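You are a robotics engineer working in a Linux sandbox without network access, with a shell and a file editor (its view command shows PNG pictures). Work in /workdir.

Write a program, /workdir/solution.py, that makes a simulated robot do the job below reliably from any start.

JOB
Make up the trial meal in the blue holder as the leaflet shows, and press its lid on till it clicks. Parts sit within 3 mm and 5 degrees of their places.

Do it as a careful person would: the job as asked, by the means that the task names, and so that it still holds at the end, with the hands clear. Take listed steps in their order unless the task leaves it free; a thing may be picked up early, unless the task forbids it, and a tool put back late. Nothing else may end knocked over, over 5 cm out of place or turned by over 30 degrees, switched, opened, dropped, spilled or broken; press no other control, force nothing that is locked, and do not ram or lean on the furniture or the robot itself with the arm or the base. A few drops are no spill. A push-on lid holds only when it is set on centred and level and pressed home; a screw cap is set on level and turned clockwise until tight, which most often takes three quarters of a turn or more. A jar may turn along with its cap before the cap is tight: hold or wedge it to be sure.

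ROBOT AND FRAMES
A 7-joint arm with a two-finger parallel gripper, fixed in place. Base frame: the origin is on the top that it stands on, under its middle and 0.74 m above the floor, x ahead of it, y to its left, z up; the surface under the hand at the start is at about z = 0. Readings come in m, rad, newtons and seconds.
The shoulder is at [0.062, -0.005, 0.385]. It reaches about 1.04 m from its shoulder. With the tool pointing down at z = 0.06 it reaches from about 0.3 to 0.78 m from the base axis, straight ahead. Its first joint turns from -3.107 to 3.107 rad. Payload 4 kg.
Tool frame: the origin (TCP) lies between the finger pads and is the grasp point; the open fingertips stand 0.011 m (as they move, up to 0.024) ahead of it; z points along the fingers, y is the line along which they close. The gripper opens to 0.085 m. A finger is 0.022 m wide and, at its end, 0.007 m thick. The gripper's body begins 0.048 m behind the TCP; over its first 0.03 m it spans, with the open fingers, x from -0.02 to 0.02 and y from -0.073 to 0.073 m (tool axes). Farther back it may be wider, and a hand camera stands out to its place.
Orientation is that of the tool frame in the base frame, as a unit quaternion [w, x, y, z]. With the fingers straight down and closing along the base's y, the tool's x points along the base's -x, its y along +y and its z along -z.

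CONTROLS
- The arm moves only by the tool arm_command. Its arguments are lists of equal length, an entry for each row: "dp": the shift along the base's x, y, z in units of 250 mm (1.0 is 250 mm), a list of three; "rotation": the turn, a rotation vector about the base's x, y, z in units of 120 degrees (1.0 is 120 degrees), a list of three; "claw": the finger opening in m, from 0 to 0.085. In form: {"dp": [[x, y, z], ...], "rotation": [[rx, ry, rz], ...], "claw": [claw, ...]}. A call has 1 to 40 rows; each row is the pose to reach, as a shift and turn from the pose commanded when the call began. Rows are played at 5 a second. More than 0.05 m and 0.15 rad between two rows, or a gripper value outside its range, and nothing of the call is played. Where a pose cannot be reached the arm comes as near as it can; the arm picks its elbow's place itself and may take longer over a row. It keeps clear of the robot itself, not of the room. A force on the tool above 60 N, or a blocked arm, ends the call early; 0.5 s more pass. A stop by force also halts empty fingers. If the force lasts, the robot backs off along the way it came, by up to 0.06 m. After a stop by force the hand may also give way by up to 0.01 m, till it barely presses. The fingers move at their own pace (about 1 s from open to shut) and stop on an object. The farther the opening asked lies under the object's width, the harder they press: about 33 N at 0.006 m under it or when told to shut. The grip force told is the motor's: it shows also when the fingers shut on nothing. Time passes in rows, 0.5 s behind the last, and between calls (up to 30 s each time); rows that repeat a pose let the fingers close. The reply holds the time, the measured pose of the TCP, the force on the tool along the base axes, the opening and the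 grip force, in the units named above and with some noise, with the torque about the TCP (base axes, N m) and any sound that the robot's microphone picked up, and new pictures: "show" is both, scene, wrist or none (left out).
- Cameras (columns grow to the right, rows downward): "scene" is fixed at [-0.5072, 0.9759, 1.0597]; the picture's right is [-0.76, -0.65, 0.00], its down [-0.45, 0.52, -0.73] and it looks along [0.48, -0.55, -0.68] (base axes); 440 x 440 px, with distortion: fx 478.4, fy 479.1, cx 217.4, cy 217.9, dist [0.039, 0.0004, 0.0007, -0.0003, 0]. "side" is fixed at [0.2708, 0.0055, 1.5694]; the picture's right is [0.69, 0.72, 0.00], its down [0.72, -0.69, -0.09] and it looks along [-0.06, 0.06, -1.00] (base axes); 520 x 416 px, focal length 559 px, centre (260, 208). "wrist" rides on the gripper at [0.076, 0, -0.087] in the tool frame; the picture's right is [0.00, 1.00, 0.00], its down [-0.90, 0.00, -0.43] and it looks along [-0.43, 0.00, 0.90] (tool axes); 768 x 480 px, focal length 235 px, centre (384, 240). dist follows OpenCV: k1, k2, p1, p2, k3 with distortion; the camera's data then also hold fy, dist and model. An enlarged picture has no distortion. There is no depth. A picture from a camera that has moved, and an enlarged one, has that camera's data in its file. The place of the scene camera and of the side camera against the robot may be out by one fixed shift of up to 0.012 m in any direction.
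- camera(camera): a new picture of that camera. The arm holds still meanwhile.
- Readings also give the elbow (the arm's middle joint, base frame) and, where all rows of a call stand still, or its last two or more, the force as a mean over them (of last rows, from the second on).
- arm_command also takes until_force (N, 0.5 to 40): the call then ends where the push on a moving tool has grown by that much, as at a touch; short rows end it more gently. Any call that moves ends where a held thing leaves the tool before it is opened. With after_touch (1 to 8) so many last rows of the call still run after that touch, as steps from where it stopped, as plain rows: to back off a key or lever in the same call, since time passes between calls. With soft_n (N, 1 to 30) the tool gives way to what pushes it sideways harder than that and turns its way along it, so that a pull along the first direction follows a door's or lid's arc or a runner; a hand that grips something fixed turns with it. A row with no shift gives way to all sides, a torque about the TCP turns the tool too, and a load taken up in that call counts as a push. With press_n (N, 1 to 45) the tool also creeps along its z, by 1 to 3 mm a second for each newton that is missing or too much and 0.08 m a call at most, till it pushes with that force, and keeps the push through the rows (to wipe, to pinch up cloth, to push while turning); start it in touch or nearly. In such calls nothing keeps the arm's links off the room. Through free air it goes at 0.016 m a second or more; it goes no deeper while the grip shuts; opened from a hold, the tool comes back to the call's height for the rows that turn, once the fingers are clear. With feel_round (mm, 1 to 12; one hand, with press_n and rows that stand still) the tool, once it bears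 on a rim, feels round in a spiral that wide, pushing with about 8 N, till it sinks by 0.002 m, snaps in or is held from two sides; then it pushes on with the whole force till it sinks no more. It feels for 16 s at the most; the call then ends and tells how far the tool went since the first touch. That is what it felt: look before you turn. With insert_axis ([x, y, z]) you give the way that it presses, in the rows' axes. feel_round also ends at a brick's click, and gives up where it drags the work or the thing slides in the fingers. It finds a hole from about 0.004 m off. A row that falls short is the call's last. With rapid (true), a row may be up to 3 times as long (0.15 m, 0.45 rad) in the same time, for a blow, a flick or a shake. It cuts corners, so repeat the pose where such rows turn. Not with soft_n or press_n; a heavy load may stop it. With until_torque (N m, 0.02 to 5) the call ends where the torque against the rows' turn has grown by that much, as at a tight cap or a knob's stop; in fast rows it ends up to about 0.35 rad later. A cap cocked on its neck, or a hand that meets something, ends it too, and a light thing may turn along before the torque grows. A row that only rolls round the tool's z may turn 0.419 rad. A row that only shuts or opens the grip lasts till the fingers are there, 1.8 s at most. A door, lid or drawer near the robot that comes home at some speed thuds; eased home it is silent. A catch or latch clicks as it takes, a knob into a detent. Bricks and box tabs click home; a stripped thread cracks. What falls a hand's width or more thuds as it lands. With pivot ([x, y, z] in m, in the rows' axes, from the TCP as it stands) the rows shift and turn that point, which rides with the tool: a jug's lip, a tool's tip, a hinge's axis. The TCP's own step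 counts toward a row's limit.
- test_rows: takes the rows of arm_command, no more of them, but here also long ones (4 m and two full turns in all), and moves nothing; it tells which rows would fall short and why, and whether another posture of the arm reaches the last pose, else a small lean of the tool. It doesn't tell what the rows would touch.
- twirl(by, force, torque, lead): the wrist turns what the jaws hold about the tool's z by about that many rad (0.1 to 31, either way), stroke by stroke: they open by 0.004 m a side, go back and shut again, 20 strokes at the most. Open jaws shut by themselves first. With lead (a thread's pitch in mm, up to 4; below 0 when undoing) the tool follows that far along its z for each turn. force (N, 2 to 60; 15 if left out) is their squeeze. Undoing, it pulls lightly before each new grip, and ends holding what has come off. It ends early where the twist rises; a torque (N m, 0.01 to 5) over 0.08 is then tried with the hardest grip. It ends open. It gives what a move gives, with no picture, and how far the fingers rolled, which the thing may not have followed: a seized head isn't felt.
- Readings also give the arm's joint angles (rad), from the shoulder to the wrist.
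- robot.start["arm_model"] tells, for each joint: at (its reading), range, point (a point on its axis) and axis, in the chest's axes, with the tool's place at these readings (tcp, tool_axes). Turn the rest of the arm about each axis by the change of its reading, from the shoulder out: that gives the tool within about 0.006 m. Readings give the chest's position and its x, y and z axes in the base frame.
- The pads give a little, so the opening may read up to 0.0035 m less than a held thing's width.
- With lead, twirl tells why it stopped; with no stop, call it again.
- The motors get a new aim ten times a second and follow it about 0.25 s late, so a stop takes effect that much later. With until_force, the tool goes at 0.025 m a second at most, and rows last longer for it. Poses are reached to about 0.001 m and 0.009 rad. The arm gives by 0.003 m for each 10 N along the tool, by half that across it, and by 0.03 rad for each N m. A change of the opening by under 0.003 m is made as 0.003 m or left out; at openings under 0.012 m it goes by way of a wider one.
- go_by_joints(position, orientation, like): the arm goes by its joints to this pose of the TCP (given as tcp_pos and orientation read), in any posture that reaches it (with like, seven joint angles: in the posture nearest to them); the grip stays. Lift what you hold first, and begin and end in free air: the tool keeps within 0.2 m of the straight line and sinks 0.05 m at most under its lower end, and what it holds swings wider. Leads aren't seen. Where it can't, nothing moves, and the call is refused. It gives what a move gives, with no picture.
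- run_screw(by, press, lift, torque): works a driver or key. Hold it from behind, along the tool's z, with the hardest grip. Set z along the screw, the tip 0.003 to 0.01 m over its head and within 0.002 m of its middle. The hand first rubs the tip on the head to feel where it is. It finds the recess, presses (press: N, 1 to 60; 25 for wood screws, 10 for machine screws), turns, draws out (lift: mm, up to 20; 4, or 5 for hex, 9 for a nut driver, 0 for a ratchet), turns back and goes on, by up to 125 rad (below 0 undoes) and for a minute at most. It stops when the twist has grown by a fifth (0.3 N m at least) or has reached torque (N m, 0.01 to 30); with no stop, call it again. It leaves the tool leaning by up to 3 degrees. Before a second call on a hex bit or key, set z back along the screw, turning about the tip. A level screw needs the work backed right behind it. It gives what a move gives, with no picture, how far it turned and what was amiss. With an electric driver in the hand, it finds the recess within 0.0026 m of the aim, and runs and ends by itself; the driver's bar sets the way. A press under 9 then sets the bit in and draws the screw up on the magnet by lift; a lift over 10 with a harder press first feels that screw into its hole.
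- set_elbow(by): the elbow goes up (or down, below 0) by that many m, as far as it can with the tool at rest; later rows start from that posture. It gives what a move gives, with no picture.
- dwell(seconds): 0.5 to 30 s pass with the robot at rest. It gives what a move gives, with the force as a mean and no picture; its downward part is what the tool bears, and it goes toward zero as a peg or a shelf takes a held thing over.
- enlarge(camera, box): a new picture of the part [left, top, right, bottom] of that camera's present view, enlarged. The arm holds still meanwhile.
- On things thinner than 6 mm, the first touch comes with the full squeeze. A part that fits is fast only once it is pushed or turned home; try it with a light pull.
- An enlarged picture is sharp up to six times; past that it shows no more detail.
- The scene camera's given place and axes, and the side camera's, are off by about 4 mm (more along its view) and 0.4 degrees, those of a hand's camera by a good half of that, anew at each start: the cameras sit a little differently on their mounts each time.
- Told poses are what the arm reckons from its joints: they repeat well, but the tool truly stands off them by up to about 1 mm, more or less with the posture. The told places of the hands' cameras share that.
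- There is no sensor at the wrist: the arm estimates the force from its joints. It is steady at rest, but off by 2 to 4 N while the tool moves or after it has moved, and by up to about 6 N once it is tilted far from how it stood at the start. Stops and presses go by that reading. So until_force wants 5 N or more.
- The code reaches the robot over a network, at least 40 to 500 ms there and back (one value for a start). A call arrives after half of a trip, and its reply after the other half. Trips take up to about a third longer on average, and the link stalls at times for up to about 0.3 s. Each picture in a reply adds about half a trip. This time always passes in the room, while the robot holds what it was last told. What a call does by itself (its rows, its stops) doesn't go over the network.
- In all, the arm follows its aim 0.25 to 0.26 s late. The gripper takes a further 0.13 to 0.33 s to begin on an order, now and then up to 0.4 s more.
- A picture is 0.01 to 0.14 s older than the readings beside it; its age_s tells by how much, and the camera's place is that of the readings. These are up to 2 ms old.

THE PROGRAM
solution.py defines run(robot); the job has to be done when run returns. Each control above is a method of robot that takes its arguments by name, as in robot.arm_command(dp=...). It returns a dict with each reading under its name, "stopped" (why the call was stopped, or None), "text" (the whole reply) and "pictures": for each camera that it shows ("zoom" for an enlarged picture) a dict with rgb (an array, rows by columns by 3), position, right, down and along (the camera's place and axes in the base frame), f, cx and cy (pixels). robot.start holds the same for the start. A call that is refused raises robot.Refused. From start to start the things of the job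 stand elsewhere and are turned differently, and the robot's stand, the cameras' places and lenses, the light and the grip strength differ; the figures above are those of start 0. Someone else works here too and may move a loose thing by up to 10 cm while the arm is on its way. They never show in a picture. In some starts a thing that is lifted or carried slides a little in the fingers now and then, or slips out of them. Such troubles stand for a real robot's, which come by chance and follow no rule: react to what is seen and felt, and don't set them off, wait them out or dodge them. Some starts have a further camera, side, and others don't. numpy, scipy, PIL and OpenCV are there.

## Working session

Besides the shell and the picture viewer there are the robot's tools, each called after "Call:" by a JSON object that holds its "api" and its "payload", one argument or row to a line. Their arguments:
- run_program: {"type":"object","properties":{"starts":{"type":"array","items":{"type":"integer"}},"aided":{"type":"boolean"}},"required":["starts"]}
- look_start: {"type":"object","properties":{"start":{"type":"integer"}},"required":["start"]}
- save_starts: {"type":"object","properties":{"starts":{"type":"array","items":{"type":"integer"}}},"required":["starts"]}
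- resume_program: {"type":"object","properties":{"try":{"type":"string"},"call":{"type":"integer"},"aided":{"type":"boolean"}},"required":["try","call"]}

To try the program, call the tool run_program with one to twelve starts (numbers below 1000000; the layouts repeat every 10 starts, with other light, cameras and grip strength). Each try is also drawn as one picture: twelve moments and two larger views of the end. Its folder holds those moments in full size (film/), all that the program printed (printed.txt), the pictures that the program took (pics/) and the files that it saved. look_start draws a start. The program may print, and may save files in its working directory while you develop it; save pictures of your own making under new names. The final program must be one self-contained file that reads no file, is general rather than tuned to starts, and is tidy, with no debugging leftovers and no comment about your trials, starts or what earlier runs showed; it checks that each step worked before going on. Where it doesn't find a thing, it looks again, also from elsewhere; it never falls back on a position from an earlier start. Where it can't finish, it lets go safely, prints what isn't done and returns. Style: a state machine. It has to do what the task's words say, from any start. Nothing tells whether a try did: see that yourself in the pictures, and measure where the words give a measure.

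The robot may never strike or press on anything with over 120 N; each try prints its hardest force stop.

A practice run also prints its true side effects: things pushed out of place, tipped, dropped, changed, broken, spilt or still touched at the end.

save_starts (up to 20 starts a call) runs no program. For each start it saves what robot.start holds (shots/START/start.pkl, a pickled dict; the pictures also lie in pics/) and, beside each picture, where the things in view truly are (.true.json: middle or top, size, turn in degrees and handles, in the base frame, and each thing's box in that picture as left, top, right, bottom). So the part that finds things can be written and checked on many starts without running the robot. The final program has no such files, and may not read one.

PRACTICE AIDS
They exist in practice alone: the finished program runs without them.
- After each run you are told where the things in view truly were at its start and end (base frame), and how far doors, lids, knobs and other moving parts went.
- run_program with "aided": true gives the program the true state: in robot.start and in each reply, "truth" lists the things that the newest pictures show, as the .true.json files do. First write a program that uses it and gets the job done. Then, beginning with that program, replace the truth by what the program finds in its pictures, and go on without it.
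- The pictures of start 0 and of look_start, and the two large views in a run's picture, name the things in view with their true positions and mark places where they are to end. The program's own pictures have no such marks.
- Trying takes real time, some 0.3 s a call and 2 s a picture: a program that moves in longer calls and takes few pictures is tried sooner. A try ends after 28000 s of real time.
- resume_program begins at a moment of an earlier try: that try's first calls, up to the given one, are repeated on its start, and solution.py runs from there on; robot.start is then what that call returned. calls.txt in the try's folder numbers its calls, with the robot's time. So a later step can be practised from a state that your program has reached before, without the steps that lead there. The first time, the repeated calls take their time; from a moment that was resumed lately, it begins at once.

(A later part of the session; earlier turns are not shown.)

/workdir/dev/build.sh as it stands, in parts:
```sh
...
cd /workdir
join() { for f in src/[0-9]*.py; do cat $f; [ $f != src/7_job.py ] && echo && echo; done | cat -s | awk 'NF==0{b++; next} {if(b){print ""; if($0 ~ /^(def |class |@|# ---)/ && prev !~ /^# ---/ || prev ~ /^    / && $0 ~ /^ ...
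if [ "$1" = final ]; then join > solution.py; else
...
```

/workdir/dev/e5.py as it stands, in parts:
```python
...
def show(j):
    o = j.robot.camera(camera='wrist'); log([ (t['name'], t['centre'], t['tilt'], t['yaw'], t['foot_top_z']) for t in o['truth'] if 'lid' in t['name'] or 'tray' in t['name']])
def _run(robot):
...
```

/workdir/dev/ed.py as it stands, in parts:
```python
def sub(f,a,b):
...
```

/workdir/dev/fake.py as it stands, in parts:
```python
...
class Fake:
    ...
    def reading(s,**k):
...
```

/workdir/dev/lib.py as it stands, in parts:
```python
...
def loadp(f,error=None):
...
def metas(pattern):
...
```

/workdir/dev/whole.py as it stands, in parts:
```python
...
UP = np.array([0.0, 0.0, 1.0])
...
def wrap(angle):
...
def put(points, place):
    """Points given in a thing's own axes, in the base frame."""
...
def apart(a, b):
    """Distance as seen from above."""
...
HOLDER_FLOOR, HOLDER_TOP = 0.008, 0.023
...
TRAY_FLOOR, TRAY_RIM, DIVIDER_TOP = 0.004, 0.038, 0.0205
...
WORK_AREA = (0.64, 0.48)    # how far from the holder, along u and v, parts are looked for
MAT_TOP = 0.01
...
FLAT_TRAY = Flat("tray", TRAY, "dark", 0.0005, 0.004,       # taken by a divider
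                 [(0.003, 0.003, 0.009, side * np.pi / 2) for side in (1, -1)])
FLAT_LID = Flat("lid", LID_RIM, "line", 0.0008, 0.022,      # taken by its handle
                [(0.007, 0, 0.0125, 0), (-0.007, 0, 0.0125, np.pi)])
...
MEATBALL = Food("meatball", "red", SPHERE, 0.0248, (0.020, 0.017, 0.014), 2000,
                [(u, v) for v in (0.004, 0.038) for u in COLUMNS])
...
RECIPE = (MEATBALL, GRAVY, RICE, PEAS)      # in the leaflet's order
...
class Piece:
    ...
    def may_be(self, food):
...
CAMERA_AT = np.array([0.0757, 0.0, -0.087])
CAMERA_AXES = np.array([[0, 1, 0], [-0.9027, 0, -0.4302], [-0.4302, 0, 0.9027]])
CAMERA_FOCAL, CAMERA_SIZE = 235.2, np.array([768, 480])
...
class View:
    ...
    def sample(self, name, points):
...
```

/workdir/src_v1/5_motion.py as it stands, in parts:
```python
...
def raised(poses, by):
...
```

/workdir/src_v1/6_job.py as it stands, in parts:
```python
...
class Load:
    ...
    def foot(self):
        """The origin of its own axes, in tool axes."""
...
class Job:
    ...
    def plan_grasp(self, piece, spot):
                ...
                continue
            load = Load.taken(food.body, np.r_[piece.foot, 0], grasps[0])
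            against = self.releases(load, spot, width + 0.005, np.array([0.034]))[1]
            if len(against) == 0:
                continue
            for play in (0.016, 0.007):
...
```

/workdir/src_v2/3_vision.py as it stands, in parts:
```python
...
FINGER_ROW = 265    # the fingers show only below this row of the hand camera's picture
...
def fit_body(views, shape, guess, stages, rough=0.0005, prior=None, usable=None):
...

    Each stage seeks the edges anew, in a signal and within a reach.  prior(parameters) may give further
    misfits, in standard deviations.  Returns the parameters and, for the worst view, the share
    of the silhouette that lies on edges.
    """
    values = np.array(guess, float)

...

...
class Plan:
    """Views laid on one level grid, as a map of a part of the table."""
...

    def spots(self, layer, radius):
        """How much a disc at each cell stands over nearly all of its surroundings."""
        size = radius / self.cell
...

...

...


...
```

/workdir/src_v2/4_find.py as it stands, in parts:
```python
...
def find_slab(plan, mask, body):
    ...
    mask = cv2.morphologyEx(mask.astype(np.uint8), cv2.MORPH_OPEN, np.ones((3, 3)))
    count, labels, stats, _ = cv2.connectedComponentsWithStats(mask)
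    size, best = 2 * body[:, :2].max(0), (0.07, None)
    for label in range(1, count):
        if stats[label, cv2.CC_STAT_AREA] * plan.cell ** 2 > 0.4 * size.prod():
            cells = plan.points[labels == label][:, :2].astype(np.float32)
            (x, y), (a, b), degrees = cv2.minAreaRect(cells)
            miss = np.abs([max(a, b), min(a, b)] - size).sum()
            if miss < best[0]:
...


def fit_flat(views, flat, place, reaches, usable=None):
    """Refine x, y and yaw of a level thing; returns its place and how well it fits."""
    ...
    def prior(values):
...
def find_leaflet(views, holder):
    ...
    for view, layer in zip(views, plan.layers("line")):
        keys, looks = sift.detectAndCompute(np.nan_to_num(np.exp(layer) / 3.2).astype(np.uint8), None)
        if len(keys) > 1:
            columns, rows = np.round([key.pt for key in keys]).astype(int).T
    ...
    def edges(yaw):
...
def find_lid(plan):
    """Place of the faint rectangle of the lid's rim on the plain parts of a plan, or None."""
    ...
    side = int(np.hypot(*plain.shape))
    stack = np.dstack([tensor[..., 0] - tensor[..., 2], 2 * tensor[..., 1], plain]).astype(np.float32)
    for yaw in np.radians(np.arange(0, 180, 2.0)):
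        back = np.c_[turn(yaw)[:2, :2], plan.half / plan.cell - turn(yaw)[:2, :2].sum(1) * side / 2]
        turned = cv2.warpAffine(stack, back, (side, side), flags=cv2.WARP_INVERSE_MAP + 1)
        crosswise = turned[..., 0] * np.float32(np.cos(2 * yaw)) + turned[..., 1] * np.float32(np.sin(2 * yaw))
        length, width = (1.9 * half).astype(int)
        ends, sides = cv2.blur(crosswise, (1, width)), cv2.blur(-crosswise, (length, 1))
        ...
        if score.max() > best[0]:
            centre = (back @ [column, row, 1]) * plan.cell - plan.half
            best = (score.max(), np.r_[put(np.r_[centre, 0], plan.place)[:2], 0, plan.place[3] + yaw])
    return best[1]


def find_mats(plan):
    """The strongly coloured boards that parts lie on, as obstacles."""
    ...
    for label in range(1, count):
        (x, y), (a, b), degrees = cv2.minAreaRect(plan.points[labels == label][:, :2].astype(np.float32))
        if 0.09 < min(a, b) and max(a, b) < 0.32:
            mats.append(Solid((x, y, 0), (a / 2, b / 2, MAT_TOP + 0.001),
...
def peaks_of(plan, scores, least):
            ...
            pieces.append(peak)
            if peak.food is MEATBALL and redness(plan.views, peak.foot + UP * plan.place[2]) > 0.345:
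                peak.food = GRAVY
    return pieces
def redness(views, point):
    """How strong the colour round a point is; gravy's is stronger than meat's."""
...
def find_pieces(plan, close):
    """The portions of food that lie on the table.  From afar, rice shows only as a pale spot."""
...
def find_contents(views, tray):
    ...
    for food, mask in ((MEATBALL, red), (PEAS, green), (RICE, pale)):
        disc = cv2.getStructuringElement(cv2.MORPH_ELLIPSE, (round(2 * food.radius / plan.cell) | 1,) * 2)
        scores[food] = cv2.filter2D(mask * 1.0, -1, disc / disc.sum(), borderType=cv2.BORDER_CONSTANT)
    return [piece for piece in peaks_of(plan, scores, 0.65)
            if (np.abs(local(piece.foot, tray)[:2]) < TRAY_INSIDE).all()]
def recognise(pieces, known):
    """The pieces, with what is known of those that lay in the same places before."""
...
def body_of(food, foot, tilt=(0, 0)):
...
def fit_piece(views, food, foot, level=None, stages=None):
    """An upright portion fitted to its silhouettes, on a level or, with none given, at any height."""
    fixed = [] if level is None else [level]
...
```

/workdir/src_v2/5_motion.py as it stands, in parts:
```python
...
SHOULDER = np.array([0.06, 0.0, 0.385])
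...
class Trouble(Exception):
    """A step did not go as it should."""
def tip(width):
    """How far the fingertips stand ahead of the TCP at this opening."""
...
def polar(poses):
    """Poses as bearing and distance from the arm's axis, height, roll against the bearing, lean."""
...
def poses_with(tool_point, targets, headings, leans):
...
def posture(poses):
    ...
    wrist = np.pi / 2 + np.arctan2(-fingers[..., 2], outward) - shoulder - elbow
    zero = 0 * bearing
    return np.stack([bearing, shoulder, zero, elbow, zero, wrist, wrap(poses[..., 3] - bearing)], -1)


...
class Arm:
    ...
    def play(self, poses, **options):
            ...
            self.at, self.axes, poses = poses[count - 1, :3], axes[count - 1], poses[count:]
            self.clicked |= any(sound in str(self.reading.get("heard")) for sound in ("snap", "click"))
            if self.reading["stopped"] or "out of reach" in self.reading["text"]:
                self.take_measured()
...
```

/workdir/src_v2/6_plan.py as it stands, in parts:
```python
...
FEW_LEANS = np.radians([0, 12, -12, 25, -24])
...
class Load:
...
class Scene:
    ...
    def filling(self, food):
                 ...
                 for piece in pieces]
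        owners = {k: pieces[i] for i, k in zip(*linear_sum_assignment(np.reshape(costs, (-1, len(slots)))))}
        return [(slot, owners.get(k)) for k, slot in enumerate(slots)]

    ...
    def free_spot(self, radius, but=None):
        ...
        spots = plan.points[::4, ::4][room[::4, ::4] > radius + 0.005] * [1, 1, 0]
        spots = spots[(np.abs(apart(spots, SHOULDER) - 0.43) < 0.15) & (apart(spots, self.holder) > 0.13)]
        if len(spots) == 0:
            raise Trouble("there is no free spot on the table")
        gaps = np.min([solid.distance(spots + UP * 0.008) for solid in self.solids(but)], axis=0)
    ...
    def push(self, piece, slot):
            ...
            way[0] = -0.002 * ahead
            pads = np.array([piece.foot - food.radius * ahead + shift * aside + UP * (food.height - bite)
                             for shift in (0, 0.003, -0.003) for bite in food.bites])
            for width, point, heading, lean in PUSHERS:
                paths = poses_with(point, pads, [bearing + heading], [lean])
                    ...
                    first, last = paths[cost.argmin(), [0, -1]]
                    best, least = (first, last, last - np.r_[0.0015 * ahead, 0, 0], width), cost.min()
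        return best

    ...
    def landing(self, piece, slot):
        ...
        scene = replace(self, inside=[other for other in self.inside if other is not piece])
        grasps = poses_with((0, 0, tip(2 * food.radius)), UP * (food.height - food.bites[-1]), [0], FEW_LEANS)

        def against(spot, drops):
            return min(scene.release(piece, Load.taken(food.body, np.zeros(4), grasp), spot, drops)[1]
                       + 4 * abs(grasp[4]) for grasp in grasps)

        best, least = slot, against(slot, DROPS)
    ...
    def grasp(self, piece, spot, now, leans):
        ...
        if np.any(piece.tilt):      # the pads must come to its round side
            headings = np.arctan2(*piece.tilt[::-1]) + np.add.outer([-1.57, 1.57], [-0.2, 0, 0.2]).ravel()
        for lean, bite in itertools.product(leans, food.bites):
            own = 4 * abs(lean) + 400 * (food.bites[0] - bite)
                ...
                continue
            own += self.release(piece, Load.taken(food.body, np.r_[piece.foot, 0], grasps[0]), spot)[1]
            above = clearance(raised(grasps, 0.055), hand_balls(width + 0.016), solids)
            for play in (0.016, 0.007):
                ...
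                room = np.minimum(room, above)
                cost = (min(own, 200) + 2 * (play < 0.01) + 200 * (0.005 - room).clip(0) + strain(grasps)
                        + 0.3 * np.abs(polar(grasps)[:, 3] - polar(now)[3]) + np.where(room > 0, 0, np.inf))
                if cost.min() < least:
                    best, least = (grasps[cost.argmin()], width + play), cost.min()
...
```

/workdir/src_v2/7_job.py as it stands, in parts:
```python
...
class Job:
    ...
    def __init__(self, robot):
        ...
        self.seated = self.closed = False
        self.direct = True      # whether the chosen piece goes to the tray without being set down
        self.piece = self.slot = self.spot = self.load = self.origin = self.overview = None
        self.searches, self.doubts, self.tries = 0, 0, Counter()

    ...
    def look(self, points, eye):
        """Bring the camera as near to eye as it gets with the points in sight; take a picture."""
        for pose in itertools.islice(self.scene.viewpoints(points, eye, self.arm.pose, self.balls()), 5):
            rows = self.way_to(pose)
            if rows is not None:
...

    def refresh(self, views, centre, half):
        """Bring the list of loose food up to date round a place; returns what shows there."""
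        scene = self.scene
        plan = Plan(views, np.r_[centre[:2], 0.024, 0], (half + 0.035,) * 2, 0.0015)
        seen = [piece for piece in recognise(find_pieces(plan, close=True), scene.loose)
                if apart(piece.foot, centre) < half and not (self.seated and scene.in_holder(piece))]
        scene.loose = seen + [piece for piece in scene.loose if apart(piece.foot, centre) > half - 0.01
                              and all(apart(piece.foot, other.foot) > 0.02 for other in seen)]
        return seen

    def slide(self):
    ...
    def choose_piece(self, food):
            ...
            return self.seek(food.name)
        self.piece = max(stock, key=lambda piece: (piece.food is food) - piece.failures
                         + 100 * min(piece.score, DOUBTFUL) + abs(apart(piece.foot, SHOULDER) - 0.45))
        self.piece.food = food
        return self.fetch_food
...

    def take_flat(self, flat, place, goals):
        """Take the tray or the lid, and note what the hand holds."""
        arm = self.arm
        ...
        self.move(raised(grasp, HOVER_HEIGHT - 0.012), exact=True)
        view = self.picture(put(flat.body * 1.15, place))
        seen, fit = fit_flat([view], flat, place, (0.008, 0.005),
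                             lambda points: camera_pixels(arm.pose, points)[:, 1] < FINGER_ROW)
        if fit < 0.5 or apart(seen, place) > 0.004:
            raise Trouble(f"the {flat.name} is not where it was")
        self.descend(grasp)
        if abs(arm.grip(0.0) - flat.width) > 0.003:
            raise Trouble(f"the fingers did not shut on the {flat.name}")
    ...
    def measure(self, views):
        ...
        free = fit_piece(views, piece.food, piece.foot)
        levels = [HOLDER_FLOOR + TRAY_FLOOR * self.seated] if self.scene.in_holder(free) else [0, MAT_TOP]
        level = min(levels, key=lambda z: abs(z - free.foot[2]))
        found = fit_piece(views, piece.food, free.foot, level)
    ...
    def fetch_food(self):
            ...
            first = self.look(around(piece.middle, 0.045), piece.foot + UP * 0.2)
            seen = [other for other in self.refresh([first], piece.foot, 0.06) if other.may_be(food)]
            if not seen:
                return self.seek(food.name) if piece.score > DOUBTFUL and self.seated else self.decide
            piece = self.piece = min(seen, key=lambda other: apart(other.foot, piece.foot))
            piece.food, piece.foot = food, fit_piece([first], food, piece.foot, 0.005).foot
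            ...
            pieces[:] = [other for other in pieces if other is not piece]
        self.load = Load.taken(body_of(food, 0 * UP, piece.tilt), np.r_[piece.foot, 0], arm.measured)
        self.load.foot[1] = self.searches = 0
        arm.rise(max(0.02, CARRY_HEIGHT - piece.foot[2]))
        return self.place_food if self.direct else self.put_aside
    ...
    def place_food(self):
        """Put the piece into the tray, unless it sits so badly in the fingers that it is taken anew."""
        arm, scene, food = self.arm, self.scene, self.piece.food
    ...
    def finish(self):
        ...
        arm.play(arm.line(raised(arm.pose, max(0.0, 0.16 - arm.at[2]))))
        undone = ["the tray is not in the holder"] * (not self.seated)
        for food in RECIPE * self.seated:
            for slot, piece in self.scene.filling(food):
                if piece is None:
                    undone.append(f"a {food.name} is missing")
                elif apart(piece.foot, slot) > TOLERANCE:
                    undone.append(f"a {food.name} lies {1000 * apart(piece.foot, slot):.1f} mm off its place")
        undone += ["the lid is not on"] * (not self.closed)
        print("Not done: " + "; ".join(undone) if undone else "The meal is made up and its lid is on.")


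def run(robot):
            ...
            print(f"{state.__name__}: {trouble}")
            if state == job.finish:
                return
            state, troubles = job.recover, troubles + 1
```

```bash
cd /workdir/dev; python3 - <<'E'
from ed import sub
f='3_vision.py'
sub(f,'''    Each stage seeks the edges anew, in a signal and within a reach.  prior(parameters) may give further
    misfits, in standard deviations.  Returns the parameters and, for the worst view, the share
    of the silhouette that lies on edges.
''','''    Each stage seeks the edges anew, in a signal and within a reach.  prior(parameters) may give
    further misfits, in standard deviations.  Returns the parameters and, for the worst view, the
    share of the silhouette that lies on edges.
''')
f='4_find.py'
sub(f,'''        keys, looks = sift.detectAndCompute(np.nan_to_num(np.exp(layer) / 3.2).astype(np.uint8), None)
''','''        grey = np.nan_to_num(np.exp(layer) / 3.2).astype(np.uint8)
        keys, looks = sift.detectAndCompute(grey, None)
''')
sub(f,'''    stack = np.dstack([tensor[..., 0] - tensor[..., 2], 2 * tensor[..., 1], plain]).astype(np.float32)
''','''    stack = np.float32(np.dstack([tensor[..., 0] - tensor[..., 2], 2 * tensor[..., 1], plain]))
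''')
sub(f,'''        crosswise = turned[..., 0] * np.float32(np.cos(2 * yaw)) + turned[..., 1] * np.float32(np.sin(2 * yaw))
''','''        cos, sin = np.float32([np.cos(2 * yaw), np.sin(2 * yaw)])
        crosswise = turned[..., 0] * cos + turned[..., 1] * sin
''')
sub(f,'''        four = [np.roll(ends, round(k * half[0]), 1) for k in (-1, 1)] \\
            + [np.roll(sides, round(k * half[1]), 0) for k in (-1, 1)]
''','''        four = ([np.roll(ends, round(k * half[0]), 1) for k in (-1, 1)]
                + [np.roll(sides, round(k * half[1]), 0) for k in (-1, 1)])
''')
sub(f,'''            centre = (back @ [column, row, 1]) * plan.cell - plan.half
            best = (score.max(), np.r_[put(np.r_[centre, 0], plan.place)[:2], 0, plan.place[3] + yaw])
''','''            x, y, _ = put(np.r_[back @ [column, row, 1] * plan.cell - plan.half, 0], plan.place)
            best = (score.max(), np.array([x, y, 0, plan.place[3] + yaw]))
''')
sub(f,'''        (x, y), (a, b), degrees = cv2.minAreaRect(plan.points[labels == label][:, :2].astype(np.float32))
''','''        (x, y), (a, b), degrees = plan.rectangle(labels == label)
''')
sub(f,'''            cells = plan.points[labels == label][:, :2].astype(np.float32)
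            (x, y), (a, b), degrees = cv2.minAreaRect(cells)
''','''            (x, y), (a, b), degrees = plan.rectangle(labels == label)
''')
sub(f,'''    count, labels, stats, _ = cv2.connectedComponentsWithStats(
        cv2.morphologyEx(coloured, cv2.MORPH_OPEN, wider_than_food))
''','''    count, labels = cv2.connectedComponents(
        cv2.morphologyEx(coloured, cv2.MORPH_OPEN, wider_than_food))
''')
sub('3_vision.py','''    def spots(self, layer, radius):
''','''    def rectangle(self, mask):
        """Middle, sides and turn in degrees of the least rectangle round the cells of a mask."""
        return cv2.minAreaRect(self.points[mask][:, :2].astype(np.float32))

    def spots(self, layer, radius):
''')
sub(f,'''            if peak.food is MEATBALL and redness(plan.views, peak.foot + UP * plan.place[2]) > 0.345:
''','''            top = peak.foot + UP * plan.place[2]
            if peak.food is MEATBALL and redness(plan.views, top) > 0.345:
''')
sub(f,'''        disc = cv2.getStructuringElement(cv2.MORPH_ELLIPSE, (round(2 * food.radius / plan.cell) | 1,) * 2)
        scores[food] = cv2.filter2D(mask * 1.0, -1, disc / disc.sum(), borderType=cv2.BORDER_CONSTANT)
''','''        size = round(2 * food.radius / plan.cell) | 1
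        disc = cv2.getStructuringElement(cv2.MORPH_ELLIPSE, (size, size))
        scores[food] = cv2.filter2D(mask / disc.sum(), -1, disc * 1.0,
                                    borderType=cv2.BORDER_CONSTANT)
''')
sub(f,'"""An upright portion fitted to its silhouettes, on a level or, with none given, at any height."""','"""An upright portion fitted to its silhouettes, on the given level or else at any height."""')
f='5_motion.py'
sub(f,'''    zero = 0 * bearing
    return np.stack([bearing, shoulder, zero, elbow, zero, wrist, wrap(poses[..., 3] - bearing)], -1)
''','''    zero, roll = 0 * bearing, wrap(poses[..., 3] - bearing)
    return np.stack([bearing, shoulder, zero, elbow, zero, wrist, roll], -1)
''')
sub(f,'''            self.clicked |= any(sound in str(self.reading.get("heard")) for sound in ("snap", "click"))
''','''            heard = str(self.reading.get("heard"))
            self.clicked |= "snap" in heard or "click" in heard
''')
f='6_plan.py'
sub(f,'''        owners = {k: pieces[i] for i, k in zip(*linear_sum_assignment(np.reshape(costs, (-1, len(slots)))))}
''','''        pairs = zip(*linear_sum_assignment(np.reshape(costs, (-1, len(slots)))))
        owners = {k: pieces[i] for i, k in pairs}
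''')
sub(f,'''        spots = spots[(np.abs(apart(spots, SHOULDER) - 0.43) < 0.15) & (apart(spots, self.holder) > 0.13)]
''','''        spots = spots[(np.abs(apart(spots, SHOULDER) - 0.43) < 0.15)
                      & (apart(spots, self.holder) > 0.13)]
''')
sub(f,'''            pads = np.array([piece.foot - food.radius * ahead + shift * aside + UP * (food.height - bite)
                             for shift in (0, 0.003, -0.003) for bite in food.bites])
''','''            flank = piece.foot - food.radius * ahead + UP * food.height
            pads = np.array([flank + shift * aside - UP * bite
                             for shift in (0, 0.003, -0.003) for bite in food.bites])
''')
sub(f,'''                    best, least = (first, last, last - np.r_[0.0015 * ahead, 0, 0], width), cost.min()
''','''                    away = last - np.r_[0.0015 * ahead, 0, 0]
                    best, least = (first, last, away, width), cost.min()
''')
sub(f,'''        grasps = poses_with((0, 0, tip(2 * food.radius)), UP * (food.height - food.bites[-1]), [0], FEW_LEANS)

        def against(spot, drops):
            return min(scene.release(piece, Load.taken(food.body, np.zeros(4), grasp), spot, drops)[1]
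                       + 4 * abs(grasp[4]) for grasp in grasps)
''','''        tips = UP * (food.height - food.bites[-1])
        loads = [Load.taken(food.body, np.zeros(4), grasp)
                 for grasp in poses_with((0, 0, tip(2 * food.radius)), tips, [0], FEW_LEANS)]

        def against(spot, drops):
            return min(scene.release(piece, load, spot, drops)[1] + 4 * abs(load.lean)
                       for load in loads)
''')
sub(f,'''            headings = np.arctan2(*piece.tilt[::-1]) + np.add.outer([-1.57, 1.57], [-0.2, 0, 0.2]).ravel()
''','''            sideways = np.add.outer([-np.pi / 2, np.pi / 2], [-0.2, 0, 0.2]).ravel()
            headings = np.arctan2(*piece.tilt[::-1]) + sideways
''')
sub(f,'''            own += self.release(piece, Load.taken(food.body, np.r_[piece.foot, 0], grasps[0]), spot)[1]
''','''            load = Load.taken(food.body, np.r_[piece.foot, 0], grasps[0])
            own += self.release(piece, load, spot)[1]
            effort = strain(grasps) + 0.3 * np.abs(polar(grasps)[:, 3] - polar(now)[3])
''')
sub(f,'''                cost = (min(own, 200) + 2 * (play < 0.01) + 200 * (0.005 - room).clip(0) + strain(grasps)
                        + 0.3 * np.abs(polar(grasps)[:, 3] - polar(now)[3]) + np.where(room > 0, 0, np.inf))
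''','''                cost = (min(own, 200) + effort + 2 * (play < 0.01) + 200 * (0.005 - room).clip(0)
                        + np.where(room > 0, 0, np.inf))
''')
f='7_job.py'
sub(f,'''        for pose in itertools.islice(self.scene.viewpoints(points, eye, self.arm.pose, self.balls()), 5):
''','''        poses = self.scene.viewpoints(points, eye, self.arm.pose, self.balls())
        for pose in itertools.islice(poses, 5):
''')
sub(f,'''        seen = [piece for piece in recognise(find_pieces(plan, close=True), scene.loose)
                if apart(piece.foot, centre) < half and not (self.seated and scene.in_holder(piece))]
        scene.loose = seen + [piece for piece in scene.loose if apart(piece.foot, centre) > half - 0.01
                              and all(apart(piece.foot, other.foot) > 0.02 for other in seen)]
        return seen
''','''        seen = [piece for piece in self.loose_on(plan, close=True)
                if apart(piece.foot, centre) < half]
        others = [piece for piece in scene.loose if apart(piece.foot, centre) > half - 0.01
                  and all(apart(piece.foot, other.foot) > 0.02 for other in seen)]
        scene.loose = seen + others
        return seen
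''')
sub(f,'''    def refresh(self, views, centre, half):
''','''    def loose_on(self, plan, close):
        """The pieces that show on a plan, but for those in the seated tray."""
        return [piece for piece in recognise(find_pieces(plan, close), self.scene.loose)
                if not (self.seated and self.scene.in_holder(piece))]

    def refresh(self, views, centre, half):
''')
sub(f,'''        scene = self.scene
        scene.table, plan = (Plan(views, raised(scene.holder, height), WORK_AREA, 0.0025, scene.blinds())
                             for height in (0.005, 0.024))
        scene.mats, scene.lid = find_mats(scene.table), find_lid(scene.table)
        scene.loose = [piece for piece in recognise(find_pieces(plan, close), scene.loose)
                       if not (self.seated and scene.in_holder(piece))]
''','''        """Map the table from the views; returns the state to go on with."""
        scene = self.scene
        scene.table, plan = (Plan(views, raised(scene.holder, z), WORK_AREA, 0.0025, scene.blinds())
                             for z in (0.005, 0.024))
        scene.mats, scene.lid = find_mats(scene.table), find_lid(scene.table)
        scene.loose = self.loose_on(plan, close)
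''')
sub(f,'''        self.piece = max(stock, key=lambda piece: (piece.food is food) - piece.failures
                         + 100 * min(piece.score, DOUBTFUL) + abs(apart(piece.foot, SHOULDER) - 0.45))
''','''
        def merit(piece):
            awkward = abs(apart(piece.foot, SHOULDER) - 0.45)
            plain = (piece.food is food) + 100 * min(piece.score, DOUBTFUL)
            return plain + awkward - piece.failures

        self.piece = max(stock, key=merit)
''')
sub(f,'''        levels = [HOLDER_FLOOR + TRAY_FLOOR * self.seated] if self.scene.in_holder(free) else [0, MAT_TOP]
''','''        floor = HOLDER_FLOOR + TRAY_FLOOR * self.seated
        levels = [floor] if self.scene.in_holder(free) else [0, MAT_TOP]
''')
sub(f,'''            seen = [other for other in self.refresh([first], piece.foot, 0.06) if other.may_be(food)]
            if not seen:
                return self.seek(food.name) if piece.score > DOUBTFUL and self.seated else self.decide
''','''            seen = [near for near in self.refresh([first], piece.foot, 0.06) if near.may_be(food)]
            if not seen:
                missed = piece.score > DOUBTFUL and self.seated
                return self.seek(food.name) if missed else self.decide
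''')
sub(f,'''        self.load = Load.taken(body_of(food, 0 * UP, piece.tilt), np.r_[piece.foot, 0], arm.measured)
        self.load.foot[1] = self.searches = 0
''','''        body = body_of(food, np.zeros(3), piece.tilt)
        self.load, self.searches = Load.taken(body, np.r_[piece.foot, 0], arm.measured), 0
        self.load.foot[1] = 0       # the fingers have centred it
''')
sub(f,'"""Put the piece into the tray, unless it sits so badly in the fingers that it is taken anew."""','"""Put the piece into the tray; one that has slid in the fingers is first taken anew."""')
sub(f,'''        undone = ["the tray is not in the holder"] * (not self.seated)
        for food in RECIPE * self.seated:
            for slot, piece in self.scene.filling(food):
                if piece is None:
                    undone.append(f"a {food.name} is missing")
                elif apart(piece.foot, slot) > TOLERANCE:
                    undone.append(f"a {food.name} lies {1000 * apart(piece.foot, slot):.1f} mm off its place")
        undone += ["the lid is not on"] * (not self.closed)
        print("Not done: " + "; ".join(undone) if undone else "The meal is made up and its lid is on.")
''','''        self.report()

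    def report(self):
        undone = [] if self.seated else ["the tray is not in the holder, nor any food in it"]
        for food in RECIPE if self.seated else ():
            for slot, piece in self.scene.filling(food):
                if piece is None:
                    undone.append(f"a {food.name} is missing")
                elif apart(piece.foot, slot) > TOLERANCE:
                    undone.append(f"a {food.name} lies {1000 * apart(piece.foot, slot):.1f} mm off")
        if not self.closed:
            undone.append("the lid is not on")
        print(f"Not done: {'; '.join(undone)}." if undone else "The meal is made up and closed.")
''')
sub(f,'''            if state == job.finish:
                return
''','''            if state == job.finish:
                return job.report()
''')
# last look at the tray or the lid before the fingers go down
sub(f,'''        view = self.picture(put(flat.body * 1.15, place))
        seen, fit = fit_flat([view], flat, place, (0.008, 0.005),
                             lambda points: camera_pixels(arm.pose, points)[:, 1] < FINGER_ROW)
        if fit < 0.5 or apart(seen, place) > 0.004:
            raise Trouble(f"the {flat.name} is not where it was")
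        self.descend(grasp)
''','''        found_again = self.missed is not None and apart(self.missed, place) < TOLERANCE
        if not found_again and not self.still_there(flat, place):
            self.missed = place
            raise Trouble(f"the {flat.name} does not show where it was")
        self.descend(grasp)
''')
sub(f,'''    def take_flat(self, flat, place, goals):
''','''    def still_there(self, flat, place):
        """Whether the rim of the tray or the lid, just under the hand, shows at its place."""
        def open_rim(points):
            return ((points[:, 2] > place[2] + 0.9 * flat.body[:, 2].max())
                    & (camera_pixels(self.arm.pose, points)[:, 1] < FINGER_ROW))

        view = self.picture(put(flat.body * 1.15, place))
        seen, fit = fit_flat([view], flat, place, (0.008, 0.005), open_rim)
        return fit > 0.5 and apart(seen, place) < 0.004

    def take_flat(self, flat, place, goals):
''')
sub(f,'''        self.direct = True      # whether the chosen piece goes to the tray without being set down
        self.piece = self.slot = self.spot = self.load = self.origin = self.overview = None
''','''        self.piece = self.slot = None       # the chosen piece, and where it belongs
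        self.spot, self.direct = None, True     # where it is let go, and whether in the tray
        self.load = self.origin = None      # what the hand holds, and where a tray or lid lay
        self.missed = None      # where the tray or the lid last failed to show under the hand
        self.overview = None    # the latest view of the seated tray
''')
E
cd ..; awk 'length>100{print FILENAME":"FNR": "$0}' src/*.py; cat dev/fake.py | head -80
```

```text
"""Logic test with a kinematic robot and true perception."""
from lib import *
import whole as W
LEAF={}
for d in glob.glob('/workdir/runs/01[45]_start3?'):
    LEAF[int(d[-1])]=list(metas(d+'/p*.pkl'))[-1]['leaflet']
MATS=pickle.load(open('/workdir/dev/mats.pkl','rb')) if os.path.exists('/workdir/dev/mats.pkl') else {}
class Fake:
    class Refused(Exception): pass
    def __init__(s,L,seed):
        s.rng=np.random.default_rng(seed); s.start=pickle.load(open(f'/workdir/shots/{L}/start.pkl','rb')); s.L=L
        s.p=np.array(s.start['tcp_pos']); s.R=rotation_of(s.start); s.w=0.085; s.held=None; s.rows=0; s.calls=0
        s.pieces=[]
        T=list({(t['name'],tuple(t['centre'])):t for m in list(metas(glob.glob(f'/workdir/runs/01[45]_start3{L}')[0]+'/p*.pkl'))[:11] for t in m['truth']}.values())
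        for t in T:
            f=next((f for f in RECIPE if f.name in t['name']),None)
            if f and all(apart(t['centre'],q.foot)>0.01 for q in s.pieces): s.pieces.append(Piece(f,np.r_[t['centre'][:2],t['centre'][2]-f.height/2]))
            if 'tray' in t['name']: s.tray=np.r_[t['centre'][:2],0,np.radians(t['yaw'])]
            if 'lid' in t['name']: s.lid=np.r_[t['centre'][:2],0,np.radians(t['yaw'])]
    def reading(s,**k):
        f=10 if s.held is not None else 0
        return dict(tcp_pos=list(s.p),orientation=list(np.roll(Rotation.from_matrix(s.R).as_quat(),1)),gripper_width=s.w,grip_force=f,stopped=None,text='',heard='snap',**{'joint angles':[0]*7},**k)
    def arm_command(s,dp,rotation,claw,**o):
        dp=np.array(dp)*0.25; R=Rotation.from_rotvec(np.array(rotation)*np.radians(120)); s.rows+=len(dp); s.calls+=1
        assert np.linalg.norm(np.diff(np.r_[[[0,0,0]],dp],axis=0),axis=1).max()<0.05
        RR=Rotation.concatenate([Rotation.identity(),R]); assert (RR[1:]*RR[:-1].inv()).magnitude().max()<0.15
        s.p=s.p+dp[-1]; s.R=R[-1].as_matrix()@s.R; c=claw[-1]; j=s.job
        if s.held is None and c<s.w-1e-4 and s.p[2]<0.08:
            st=s.state
            if st=='fetch_tray' and c==0: s.held='tray'; s.w=0.004
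            elif st=='fetch_lid' and c==0: s.held='lid'; s.w=0.022
            elif st=='fetch_food' and c<2*j.piece.food.radius:
                s.held=min(s.pieces,key=lambda q:apart(q.foot,j.piece.foot)); s.off=(s.held.foot-s.p)@s.R; s.w=c+0.003
            else: s.w=c
        elif s.held is not None and c>s.w:
            if isinstance(s.held,Piece):
                f=s.p+s.R@s.off; lv=0.012 if j.seated and j.scene.in_holder(Piece(None,f)) else 0
                s.drops.append((s.held.food.name[0],round((f[2]-lv)*1000),round(np.degrees(j.arm.pose[4]))))
                s.held.foot=np.r_[f[:2]+s.rng.normal(0,s.noise,2),lv]
            s.held=None; s.w=c
        elif s.held is None: s.w=c
        r=s.reading()
        if s.state=='nudge' and o and abs(dp[-1][2])<1e-4:
            q=min(s.pieces,key=lambda q:apart(q.foot,j.piece.foot)); n=dp[-1]/np.linalg.norm(dp[-1]); q.foot=q.foot+dp[-1]-0.002*n
        if o and s.state in('seat_tray','press_lid'): s.p[2]+=0.004; r=s.reading(); r['stopped']='force'
        return r
def go(L,seed,noise=0.0006):
    r=Fake(L,seed); r.noise=noise; r.drops=[]; j=r.job=Job(r); sc=j.scene; h=holder_of(L)
    copy=lambda q:Piece(q.food,q.foot+np.r_[r.rng.normal(0,0.0003,2),0])
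    j.enlarged=lambda box:None; j.slide=lambda *a:0.0
    class P: 
        cell=0.0025; u,v=np.arange(-.64,.64,cell),np.arange(-.48,.48,cell); points=put(np.stack(np.broadcast_arrays(u,v[:,None],0.0),-1),h)
    W.plain_table=lambda p:np.ones(p.points.shape[:2],bool); W.tray_way_round=lambda v,p:p; W.red_food=lambda v,foot:min(r.pieces,key=lambda q:apart(q.foot,foot)).food
    W.fit_flat=lambda v,b,p,*a:(p,1.0); W.shows=lambda v,p:True; W.fit_tilted=lambda v,f,foot:Piece(f,foot,0.0)
    W.find_contents=lambda v,t:[copy(q) for q in r.pieces if sc.in_holder(q)]
    W.fit_piece=lambda v,f,foot,*a:copy(min(r.pieces,key=lambda q:apart(q.foot,foot)))
    def stock(*a,**k):
        sc.loose=[copy(q) for q in r.pieces if not(j.seated and sc.in_holder(q))]; sc.table=P; sc.lid=r.lid; sc.mats=MATS.get(L,[])
        if not j.seated: sc.tray=r.tray
        return j.inspect if j.seated else j.decide
    j.take_stock=stock
    j.refresh=lambda v,c,half:[p for p in sc.loose if apart(p.foot,c)<half]
    def begin():
        j.arm.rise(0.42-j.arm.at[2]); j.sweep(); sc.holder=h; sc.leaflet=LEAF[L]; return stock()
    state=begin; seq=[]; t0=time.time(); n=0
    while state is not None and n<4 and len(seq)<int(os.environ.get('N',150)):
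        r.state=state.__name__; seq.append(r.state)
        if os.environ.get('V'): print(r.state, j.piece and (j.piece.food.name,j.piece.foot),j.slot,j.spot,flush=True)
        try: state=state()
        except Trouble as e: print('  TROUBLE',r.state,e,j.piece and (j.piece.food.name,j.piece.foot),j.arm.pose); state=j.recover; n+=1
    print(L,len(r.pieces),'rows',r.rows,'calls',r.calls,'nudges',seq.count('nudge'),'aside',seq.count('put_aside'),' '.join(f'{a}{b}/{c}' for a,b,c in r.drops),f'{time.time()-t0:.0f}s',flush=True)
    return j
if __name__=='__main__':
    for L in sys.argv[1:]: go(int(L),0)
```

```bash
cd /workdir/dev; cat > t1.py <<'E'
from lib import *
for s in range(52,59):
  for st,flat,key in (('fetch_tray',FLAT_TRAY,'tray'),('fetch_lid',FLAT_LID,'lid')):
    for m in metas(f'/workdir/runs/031_start{s}/p*_{st}.pkl'):
        if m['pose'][2]>0.12: continue
        d=loadp(m['file']); v=d['view']; place=d[key]
        def rim(place): return lambda p: (p[:,2]>place[2]+0.9*flat.body[:,2].max())&(camera_pixels(d['pose'],p)[:,1]<FINGER_ROW)
        seen,fit=fit_flat([v],flat,place,(0.008,0.005),rim(place))
        out=[]
        for a in range(8):
            p2=place+np.r_[0.03*np.cos(a*np.pi/4),0.03*np.sin(a*np.pi/4),0,0]
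            s2,f2=fit_flat([v],flat,p2,(0.008,0.005),rim(p2)); out.append(int(f2>0.5 and apart(s2,p2)<0.004))
        print(s,key,round(fit,2),round(apart(seen,place)*1000,1),'passes when 3 cm off',out)
E
python3 t1.py; (timeout 500 python3 fake.py 0 & timeout 500 python3 fake.py 5; wait) 2>&1 | tail
```

```text
52 tray 1.0 0.4 passes when 3 cm off [1, 0, 1, 0, 1, 0, 0, 0]
52 lid 0.99 0.3 passes when 3 cm off [1, 1, 1, 0, 1, 1, 1, 0]
53 tray 1.0 0.4 passes when 3 cm off [1, 0, 1, 0, 1, 0, 0, 0]
53 lid 0.99 0.8 passes when 3 cm off [1, 1, 1, 0, 1, 0, 1, 1]
54 tray 0.61 0.8 passes when 3 cm off [0, 0, 0, 0, 0, 0, 0, 0]
54 tray 0.81 1.0 passes when 3 cm off [0, 0, 0, 0, 0, 0, 0, 0]
54 lid 0.95 1.5 passes when 3 cm off [1, 1, 1, 1, 0, 0, 1, 0]
55 tray 1.0 0.3 passes when 3 cm off [0, 1, 0, 1, 0, 1, 0, 1]
55 lid 0.9 1.0 passes when 3 cm off [0, 1, 0, 1, 1, 1, 1, 1]
56 tray 0.33 5.3 passes when 3 cm off [0, 0, 0, 0, 0, 0, 0, 0]
56 tray 1.0 0.3 passes when 3 cm off [0, 0, 0, 1, 0, 0, 0, 1]
56 lid 0.95 0.2 passes when 3 cm off [1, 0, 1, 1, 0, 1, 1, 1]
57 tray 1.0 0.4 passes when 3 cm off [0, 1, 0, 1, 0, 0, 0, 0]
57 lid 0.9 1.6 passes when 3 cm off [1, 1, 1, 1, 1, 0, 1, 1]
58 tray 1.0 0.2 passes when 3 cm off [1, 0, 1, 0, 1, 0, 0, 0]
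58 lid 0.92 1.2 passes when 3 cm off [1, 1, 1, 0, 1, 1, 1, 1]
The meal is made up and closed.
5 14 rows 2329 calls 306 nudges 11 aside 0 m7/-18 m2/16 m3/-6 m0/-6 m2/0 m12/0 g0/8 g7/0 g9/0 r2/8 r1/0 p1/8 p1/4 p11/4 34s
The meal is made up and closed.
0 14 rows 2211 calls 279 nudges 8 aside 0 m3/0 m3/0 m3/0 m1/0 m3/0 m13/0 g1/0 g7/0 g9/0 r5/16 r3/4 p1/16 p1/16 p13/16 41s
```

```bash
cd /workdir/dev; ls -d ../runs/*/ | wc -l; ls ../runs/*/p*_fetch_lid.pkl | wc -l; ls ../runs/*/p*_check_lid.pkl | wc -l; cat > t2.py <<'E'
from lib import *
ims=[]
for s in (52,54,57):
    for m in list(metas(f'/workdir/runs/031_start{s}/p*_fetch_lid.pkl'))[1:]+list(metas(f'/workdir/runs/031_start{s}/p*_check_lid.pkl')):
        d=loadp(m['file']); v=d['view']; im=np.ascontiguousarray(v.rgb[...,::-1]); ims.append(cv2.resize(im,(560,350)))
cv2.imwrite('/workdir/v/a.png',np.vstack([np.hstack(ims[i:i+3]) for i in (0,3,6)]))
E
python3 t2.py
```

```text
63
45
16
```

View /workdir/v/a.png

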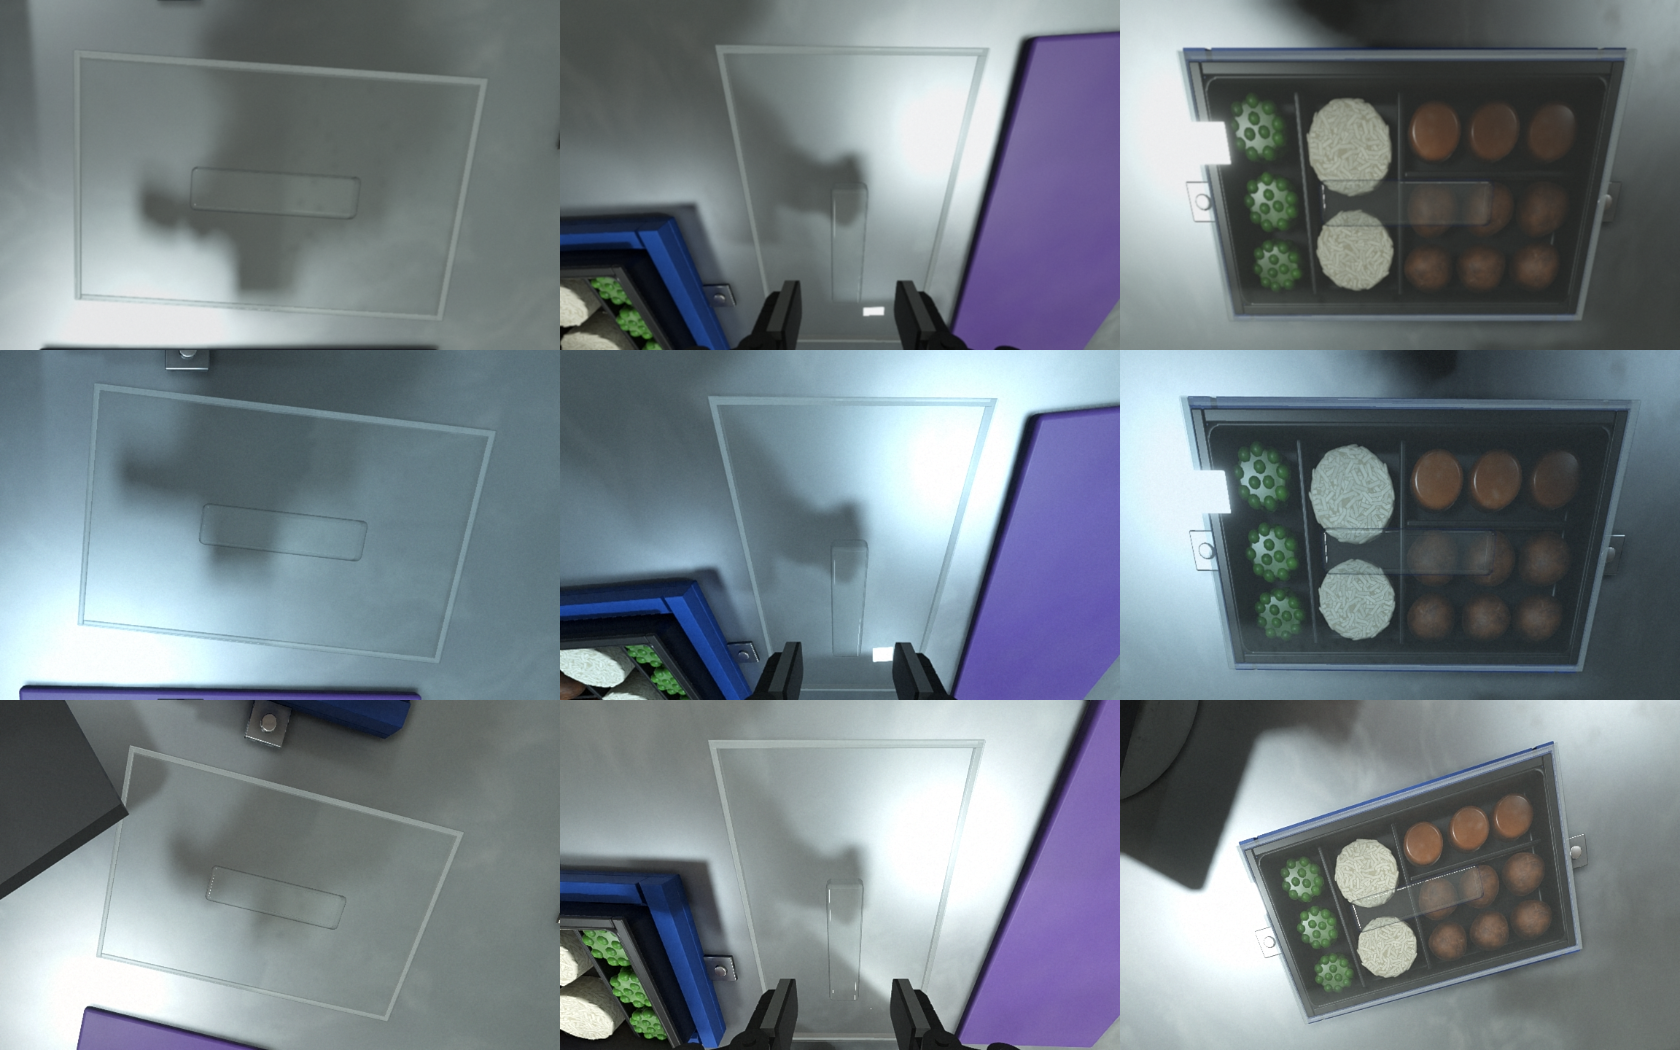

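```bash
cd /workdir/dev; cat > t2.py <<'E'
from lib import *
def contrast(view, flat, place):
    rim=flat.body[-4:]; sides=[]
    for a,b in zip(rim,np.roll(rim,1,0)):
        across=np.cross(b-a,UP)/np.linalg.norm(b-a)*np.linspace(-0.008,0.008,33)[:,None]
        pts=put(np.linspace(a,b,44)[2:-2,None]+across,place)
        prof=view.sample('line',pts)
        tcp=np.r_[view.tcp]
        ahead=((pts[:,16]-view.tcp)@view.tool_axes-CAMERA_AT)@CAMERA_AXES.T
        row=240+CAMERA_FOCAL*ahead[:,1]/ahead[:,2]
        prof[row>FINGER_ROW]=np.nan
        prof=prof.reshape(8,5,-1).mean(1)
        fine=(prof-ndimage.gaussian_filter1d(prof,3,axis=1,mode='nearest'))[:,6:-6]
        c=np.ptp(fine,axis=1); c=c[np.isfinite(c)]
        if len(c): sides.append(np.percentile(c,60))
    return min(sides) if sides else 0
rng=np.random.default_rng(0)
for st,flat,key in (('fetch_lid',FLAT_LID,'lid'),('fetch_tray',FLAT_TRAY,'tray')):
  for m in metas(f'/workdir/runs/0[123]*/p*_{st}.pkl'):
    if m['truth'] is None or m[key] is None or 'white' not in m: continue
    if key=='tray' and m['pose'][2]>0.12: continue
    t=near(m['truth'],key,m[key])
    if t is None or t['foot_top_z'][0]>0.003: continue
    d=loadp(m['file']); v=d['view']; place=np.r_[t['centre'][:2],0,np.radians(t['yaw'])]
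    if m['pose'][2]>0.12: place=fit_flat([v],flat,place,(0.006,))[0]
    else: place=m[key]
    off=[]
    for k in range(24):
        a=place[3]+k*np.pi/6; r=rng.uniform(0.015,0.09)
        off.append(contrast(v,flat,place+np.r_[r*np.cos(a),r*np.sin(a),0,0]))
    print(m['file'][14:],'hover' if m['pose'][2]<0.12 else '     ',round(contrast(v,flat,place),3),np.round(np.sort(off)[[12,-3,-2,-1]],3))
E
python3 t2.py
```

```text
014_start30/p0310_fetch_lid.pkl       0.147 [0.005 0.006 0.006 0.029]
014_start30/p0312_fetch_lid.pkl       0.127 [0.004 0.004 0.006 0.006]
014_start31/p0371_fetch_lid.pkl       0.067 [0.004 0.005 0.006 0.069]
014_start31/p0373_fetch_lid.pkl       0.083 [0.004 0.007 0.011 0.032]
016_start40/p0617_fetch_lid.pkl       0.143 [0.01  0.011 0.115 0.115]
016_start40/p0619_fetch_lid.pkl       0.133 [0.008 0.012 0.096 0.121]
016_start41/p0700_fetch_lid.pkl       0.051 [0.005 0.007 0.008 0.071]
016_start41/p0702_fetch_lid.pkl       0.08 [0.005 0.007 0.008 0.008]
016_start41/p0765_fetch_lid.pkl       0.068 [0.005 0.006 0.006 0.009]
016_start41/p0767_fetch_lid.pkl       0.075 [0.005 0.01  0.014 0.016]
020_start40/p0029_fetch_lid.pkl       0.123 [0.009 0.032 0.12  0.13 ]
020_start40/p0032_fetch_lid.pkl       0.095 [0.005 0.006 0.006 0.006]
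021_start42/p0574_fetch_lid.pkl       0.11 [0.007 0.009 0.012 0.015]
021_start42/p0576_fetch_lid.pkl       0.122 [0.007 0.011 0.011 0.091]
021_start45/p0490_fetch_lid.pkl       0.106 [0.006 0.018 0.025 0.101]
021_start45/p0493_fetch_lid.pkl       0.123 [0.007 0.01  0.01  0.02 ]
021_start46/p0677_fetch_lid.pkl       0.124 [0.01  0.013 0.099 0.124]
021_start46/p0679_fetch_lid.pkl       0.147 [0.01  0.017 0.025 0.144]
021_start47/p0603_fetch_lid.pkl       0.059 [0.002 0.005 0.062 0.065]
021_start47/p0605_fetch_lid.pkl       0.11 [0.003 0.004 0.029 0.051]
021_start49/p0390_fetch_lid.pkl       0.116 [0.008 0.011 0.012 0.057]
021_start49/p0393_fetch_lid.pkl       0.11 [0.007 0.009 0.01  0.023]
021_start51/p0571_fetch_lid.pkl       0.068 [0.005 0.018 0.053 0.07 ]
021_start51/p0573_fetch_lid.pkl       0.085 [0.006 0.008 0.01  0.074]
031_start52/p0583_fetch_lid.pkl       0.101 [0.005 0.025 0.072 0.079]
031_start52/p0585_fetch_lid.pkl       0.088 [0.005 0.007 0.008 0.012]
031_start52/p0588_fetch_lid.pkl hover 0.086 [0.005 0.023 0.051 0.088]
031_start53/p0435_fetch_lid.pkl       0.134 [0.004 0.007 0.109 0.112]
031_start53/p0437_fetch_lid.pkl       0.146 [0.004 0.006 0.11  0.126]
031_start53/p0440_fetch_lid.pkl hover 0.125 [0.004 0.036 0.093 0.129]
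031_start54/p0401_fetch_lid.pkl       0.109 [0.007 0.012 0.016 0.092]
031_start54/p0403_fetch_lid.pkl       0.119 [0.008 0.089 0.089 0.094]
031_start54/p0406_fetch_lid.pkl hover 0.091 [0.006 0.028 0.052 0.102]
031_start55/p0403_fetch_lid.pkl       0.084 [0.003 0.003 0.004 0.004]
031_start55/p0405_fetch_lid.pkl       0.086 [0.003 0.004 0.029 0.041]
031_start55/p0414_fetch_lid.pkl hover 0.107 [0.003 0.032 0.097 0.1  ]
031_start56/p0451_fetch_lid.pkl       0.106 [0.004 0.007 0.009 0.097]
031_start56/p0453_fetch_lid.pkl       0.129 [0.004 0.005 0.005 0.005]
031_start56/p0456_fetch_lid.pkl hover 0.106 [0.004 0.03  0.081 0.106]
031_start57/p0400_fetch_lid.pkl       0.091 [0.004 0.008 0.008 0.008]
031_start57/p0402_fetch_lid.pkl       0.114 [0.006 0.01  0.011 0.102]
031_start57/p0410_fetch_lid.pkl hover 0.1 [0.004 0.076 0.082 0.105]
031_start58/p0516_fetch_lid.pkl       0.107 [0.005 0.01  0.092 0.102]
031_start58/p0518_fetch_lid.pkl       0.122 [0.007 0.01  0.081 0.085]
031_start58/p0521_fetch_lid.pkl hover 0.104 [0.006 0.011 0.012 0.096]
031_start52/p0050_fetch_tray.pkl hover 0.394 [0.012 0.041 0.07  0.233]
031_start53/p0060_fetch_tray.pkl hover 0.409 [0.005 0.036 0.055 0.175]
031_start54/p0046_fetch_tray.pkl hover 0.455 [0.026 0.165 0.244 0.245]
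031_start54/p0082_fetch_tray.pkl hover 0.431 [0.028 0.107 0.171 0.262]
031_start55/p0044_fetch_tray.pkl hover 0.374 [0.01  0.03  0.185 0.471]
031_start56/p0049_fetch_tray.pkl hover 0.006 [0.005 0.115 0.323 0.347]
031_start56/p0081_fetch_tray.pkl hover 0.398 [0.011 0.095 0.356 0.404]
031_start57/p0045_fetch_tray.pkl hover 0.441 [0.03  0.478 0.486 0.714]
031_start58/p0047_fetch_tray.pkl hover 0.437 [0.025 0.149 0.451 0.501]
```

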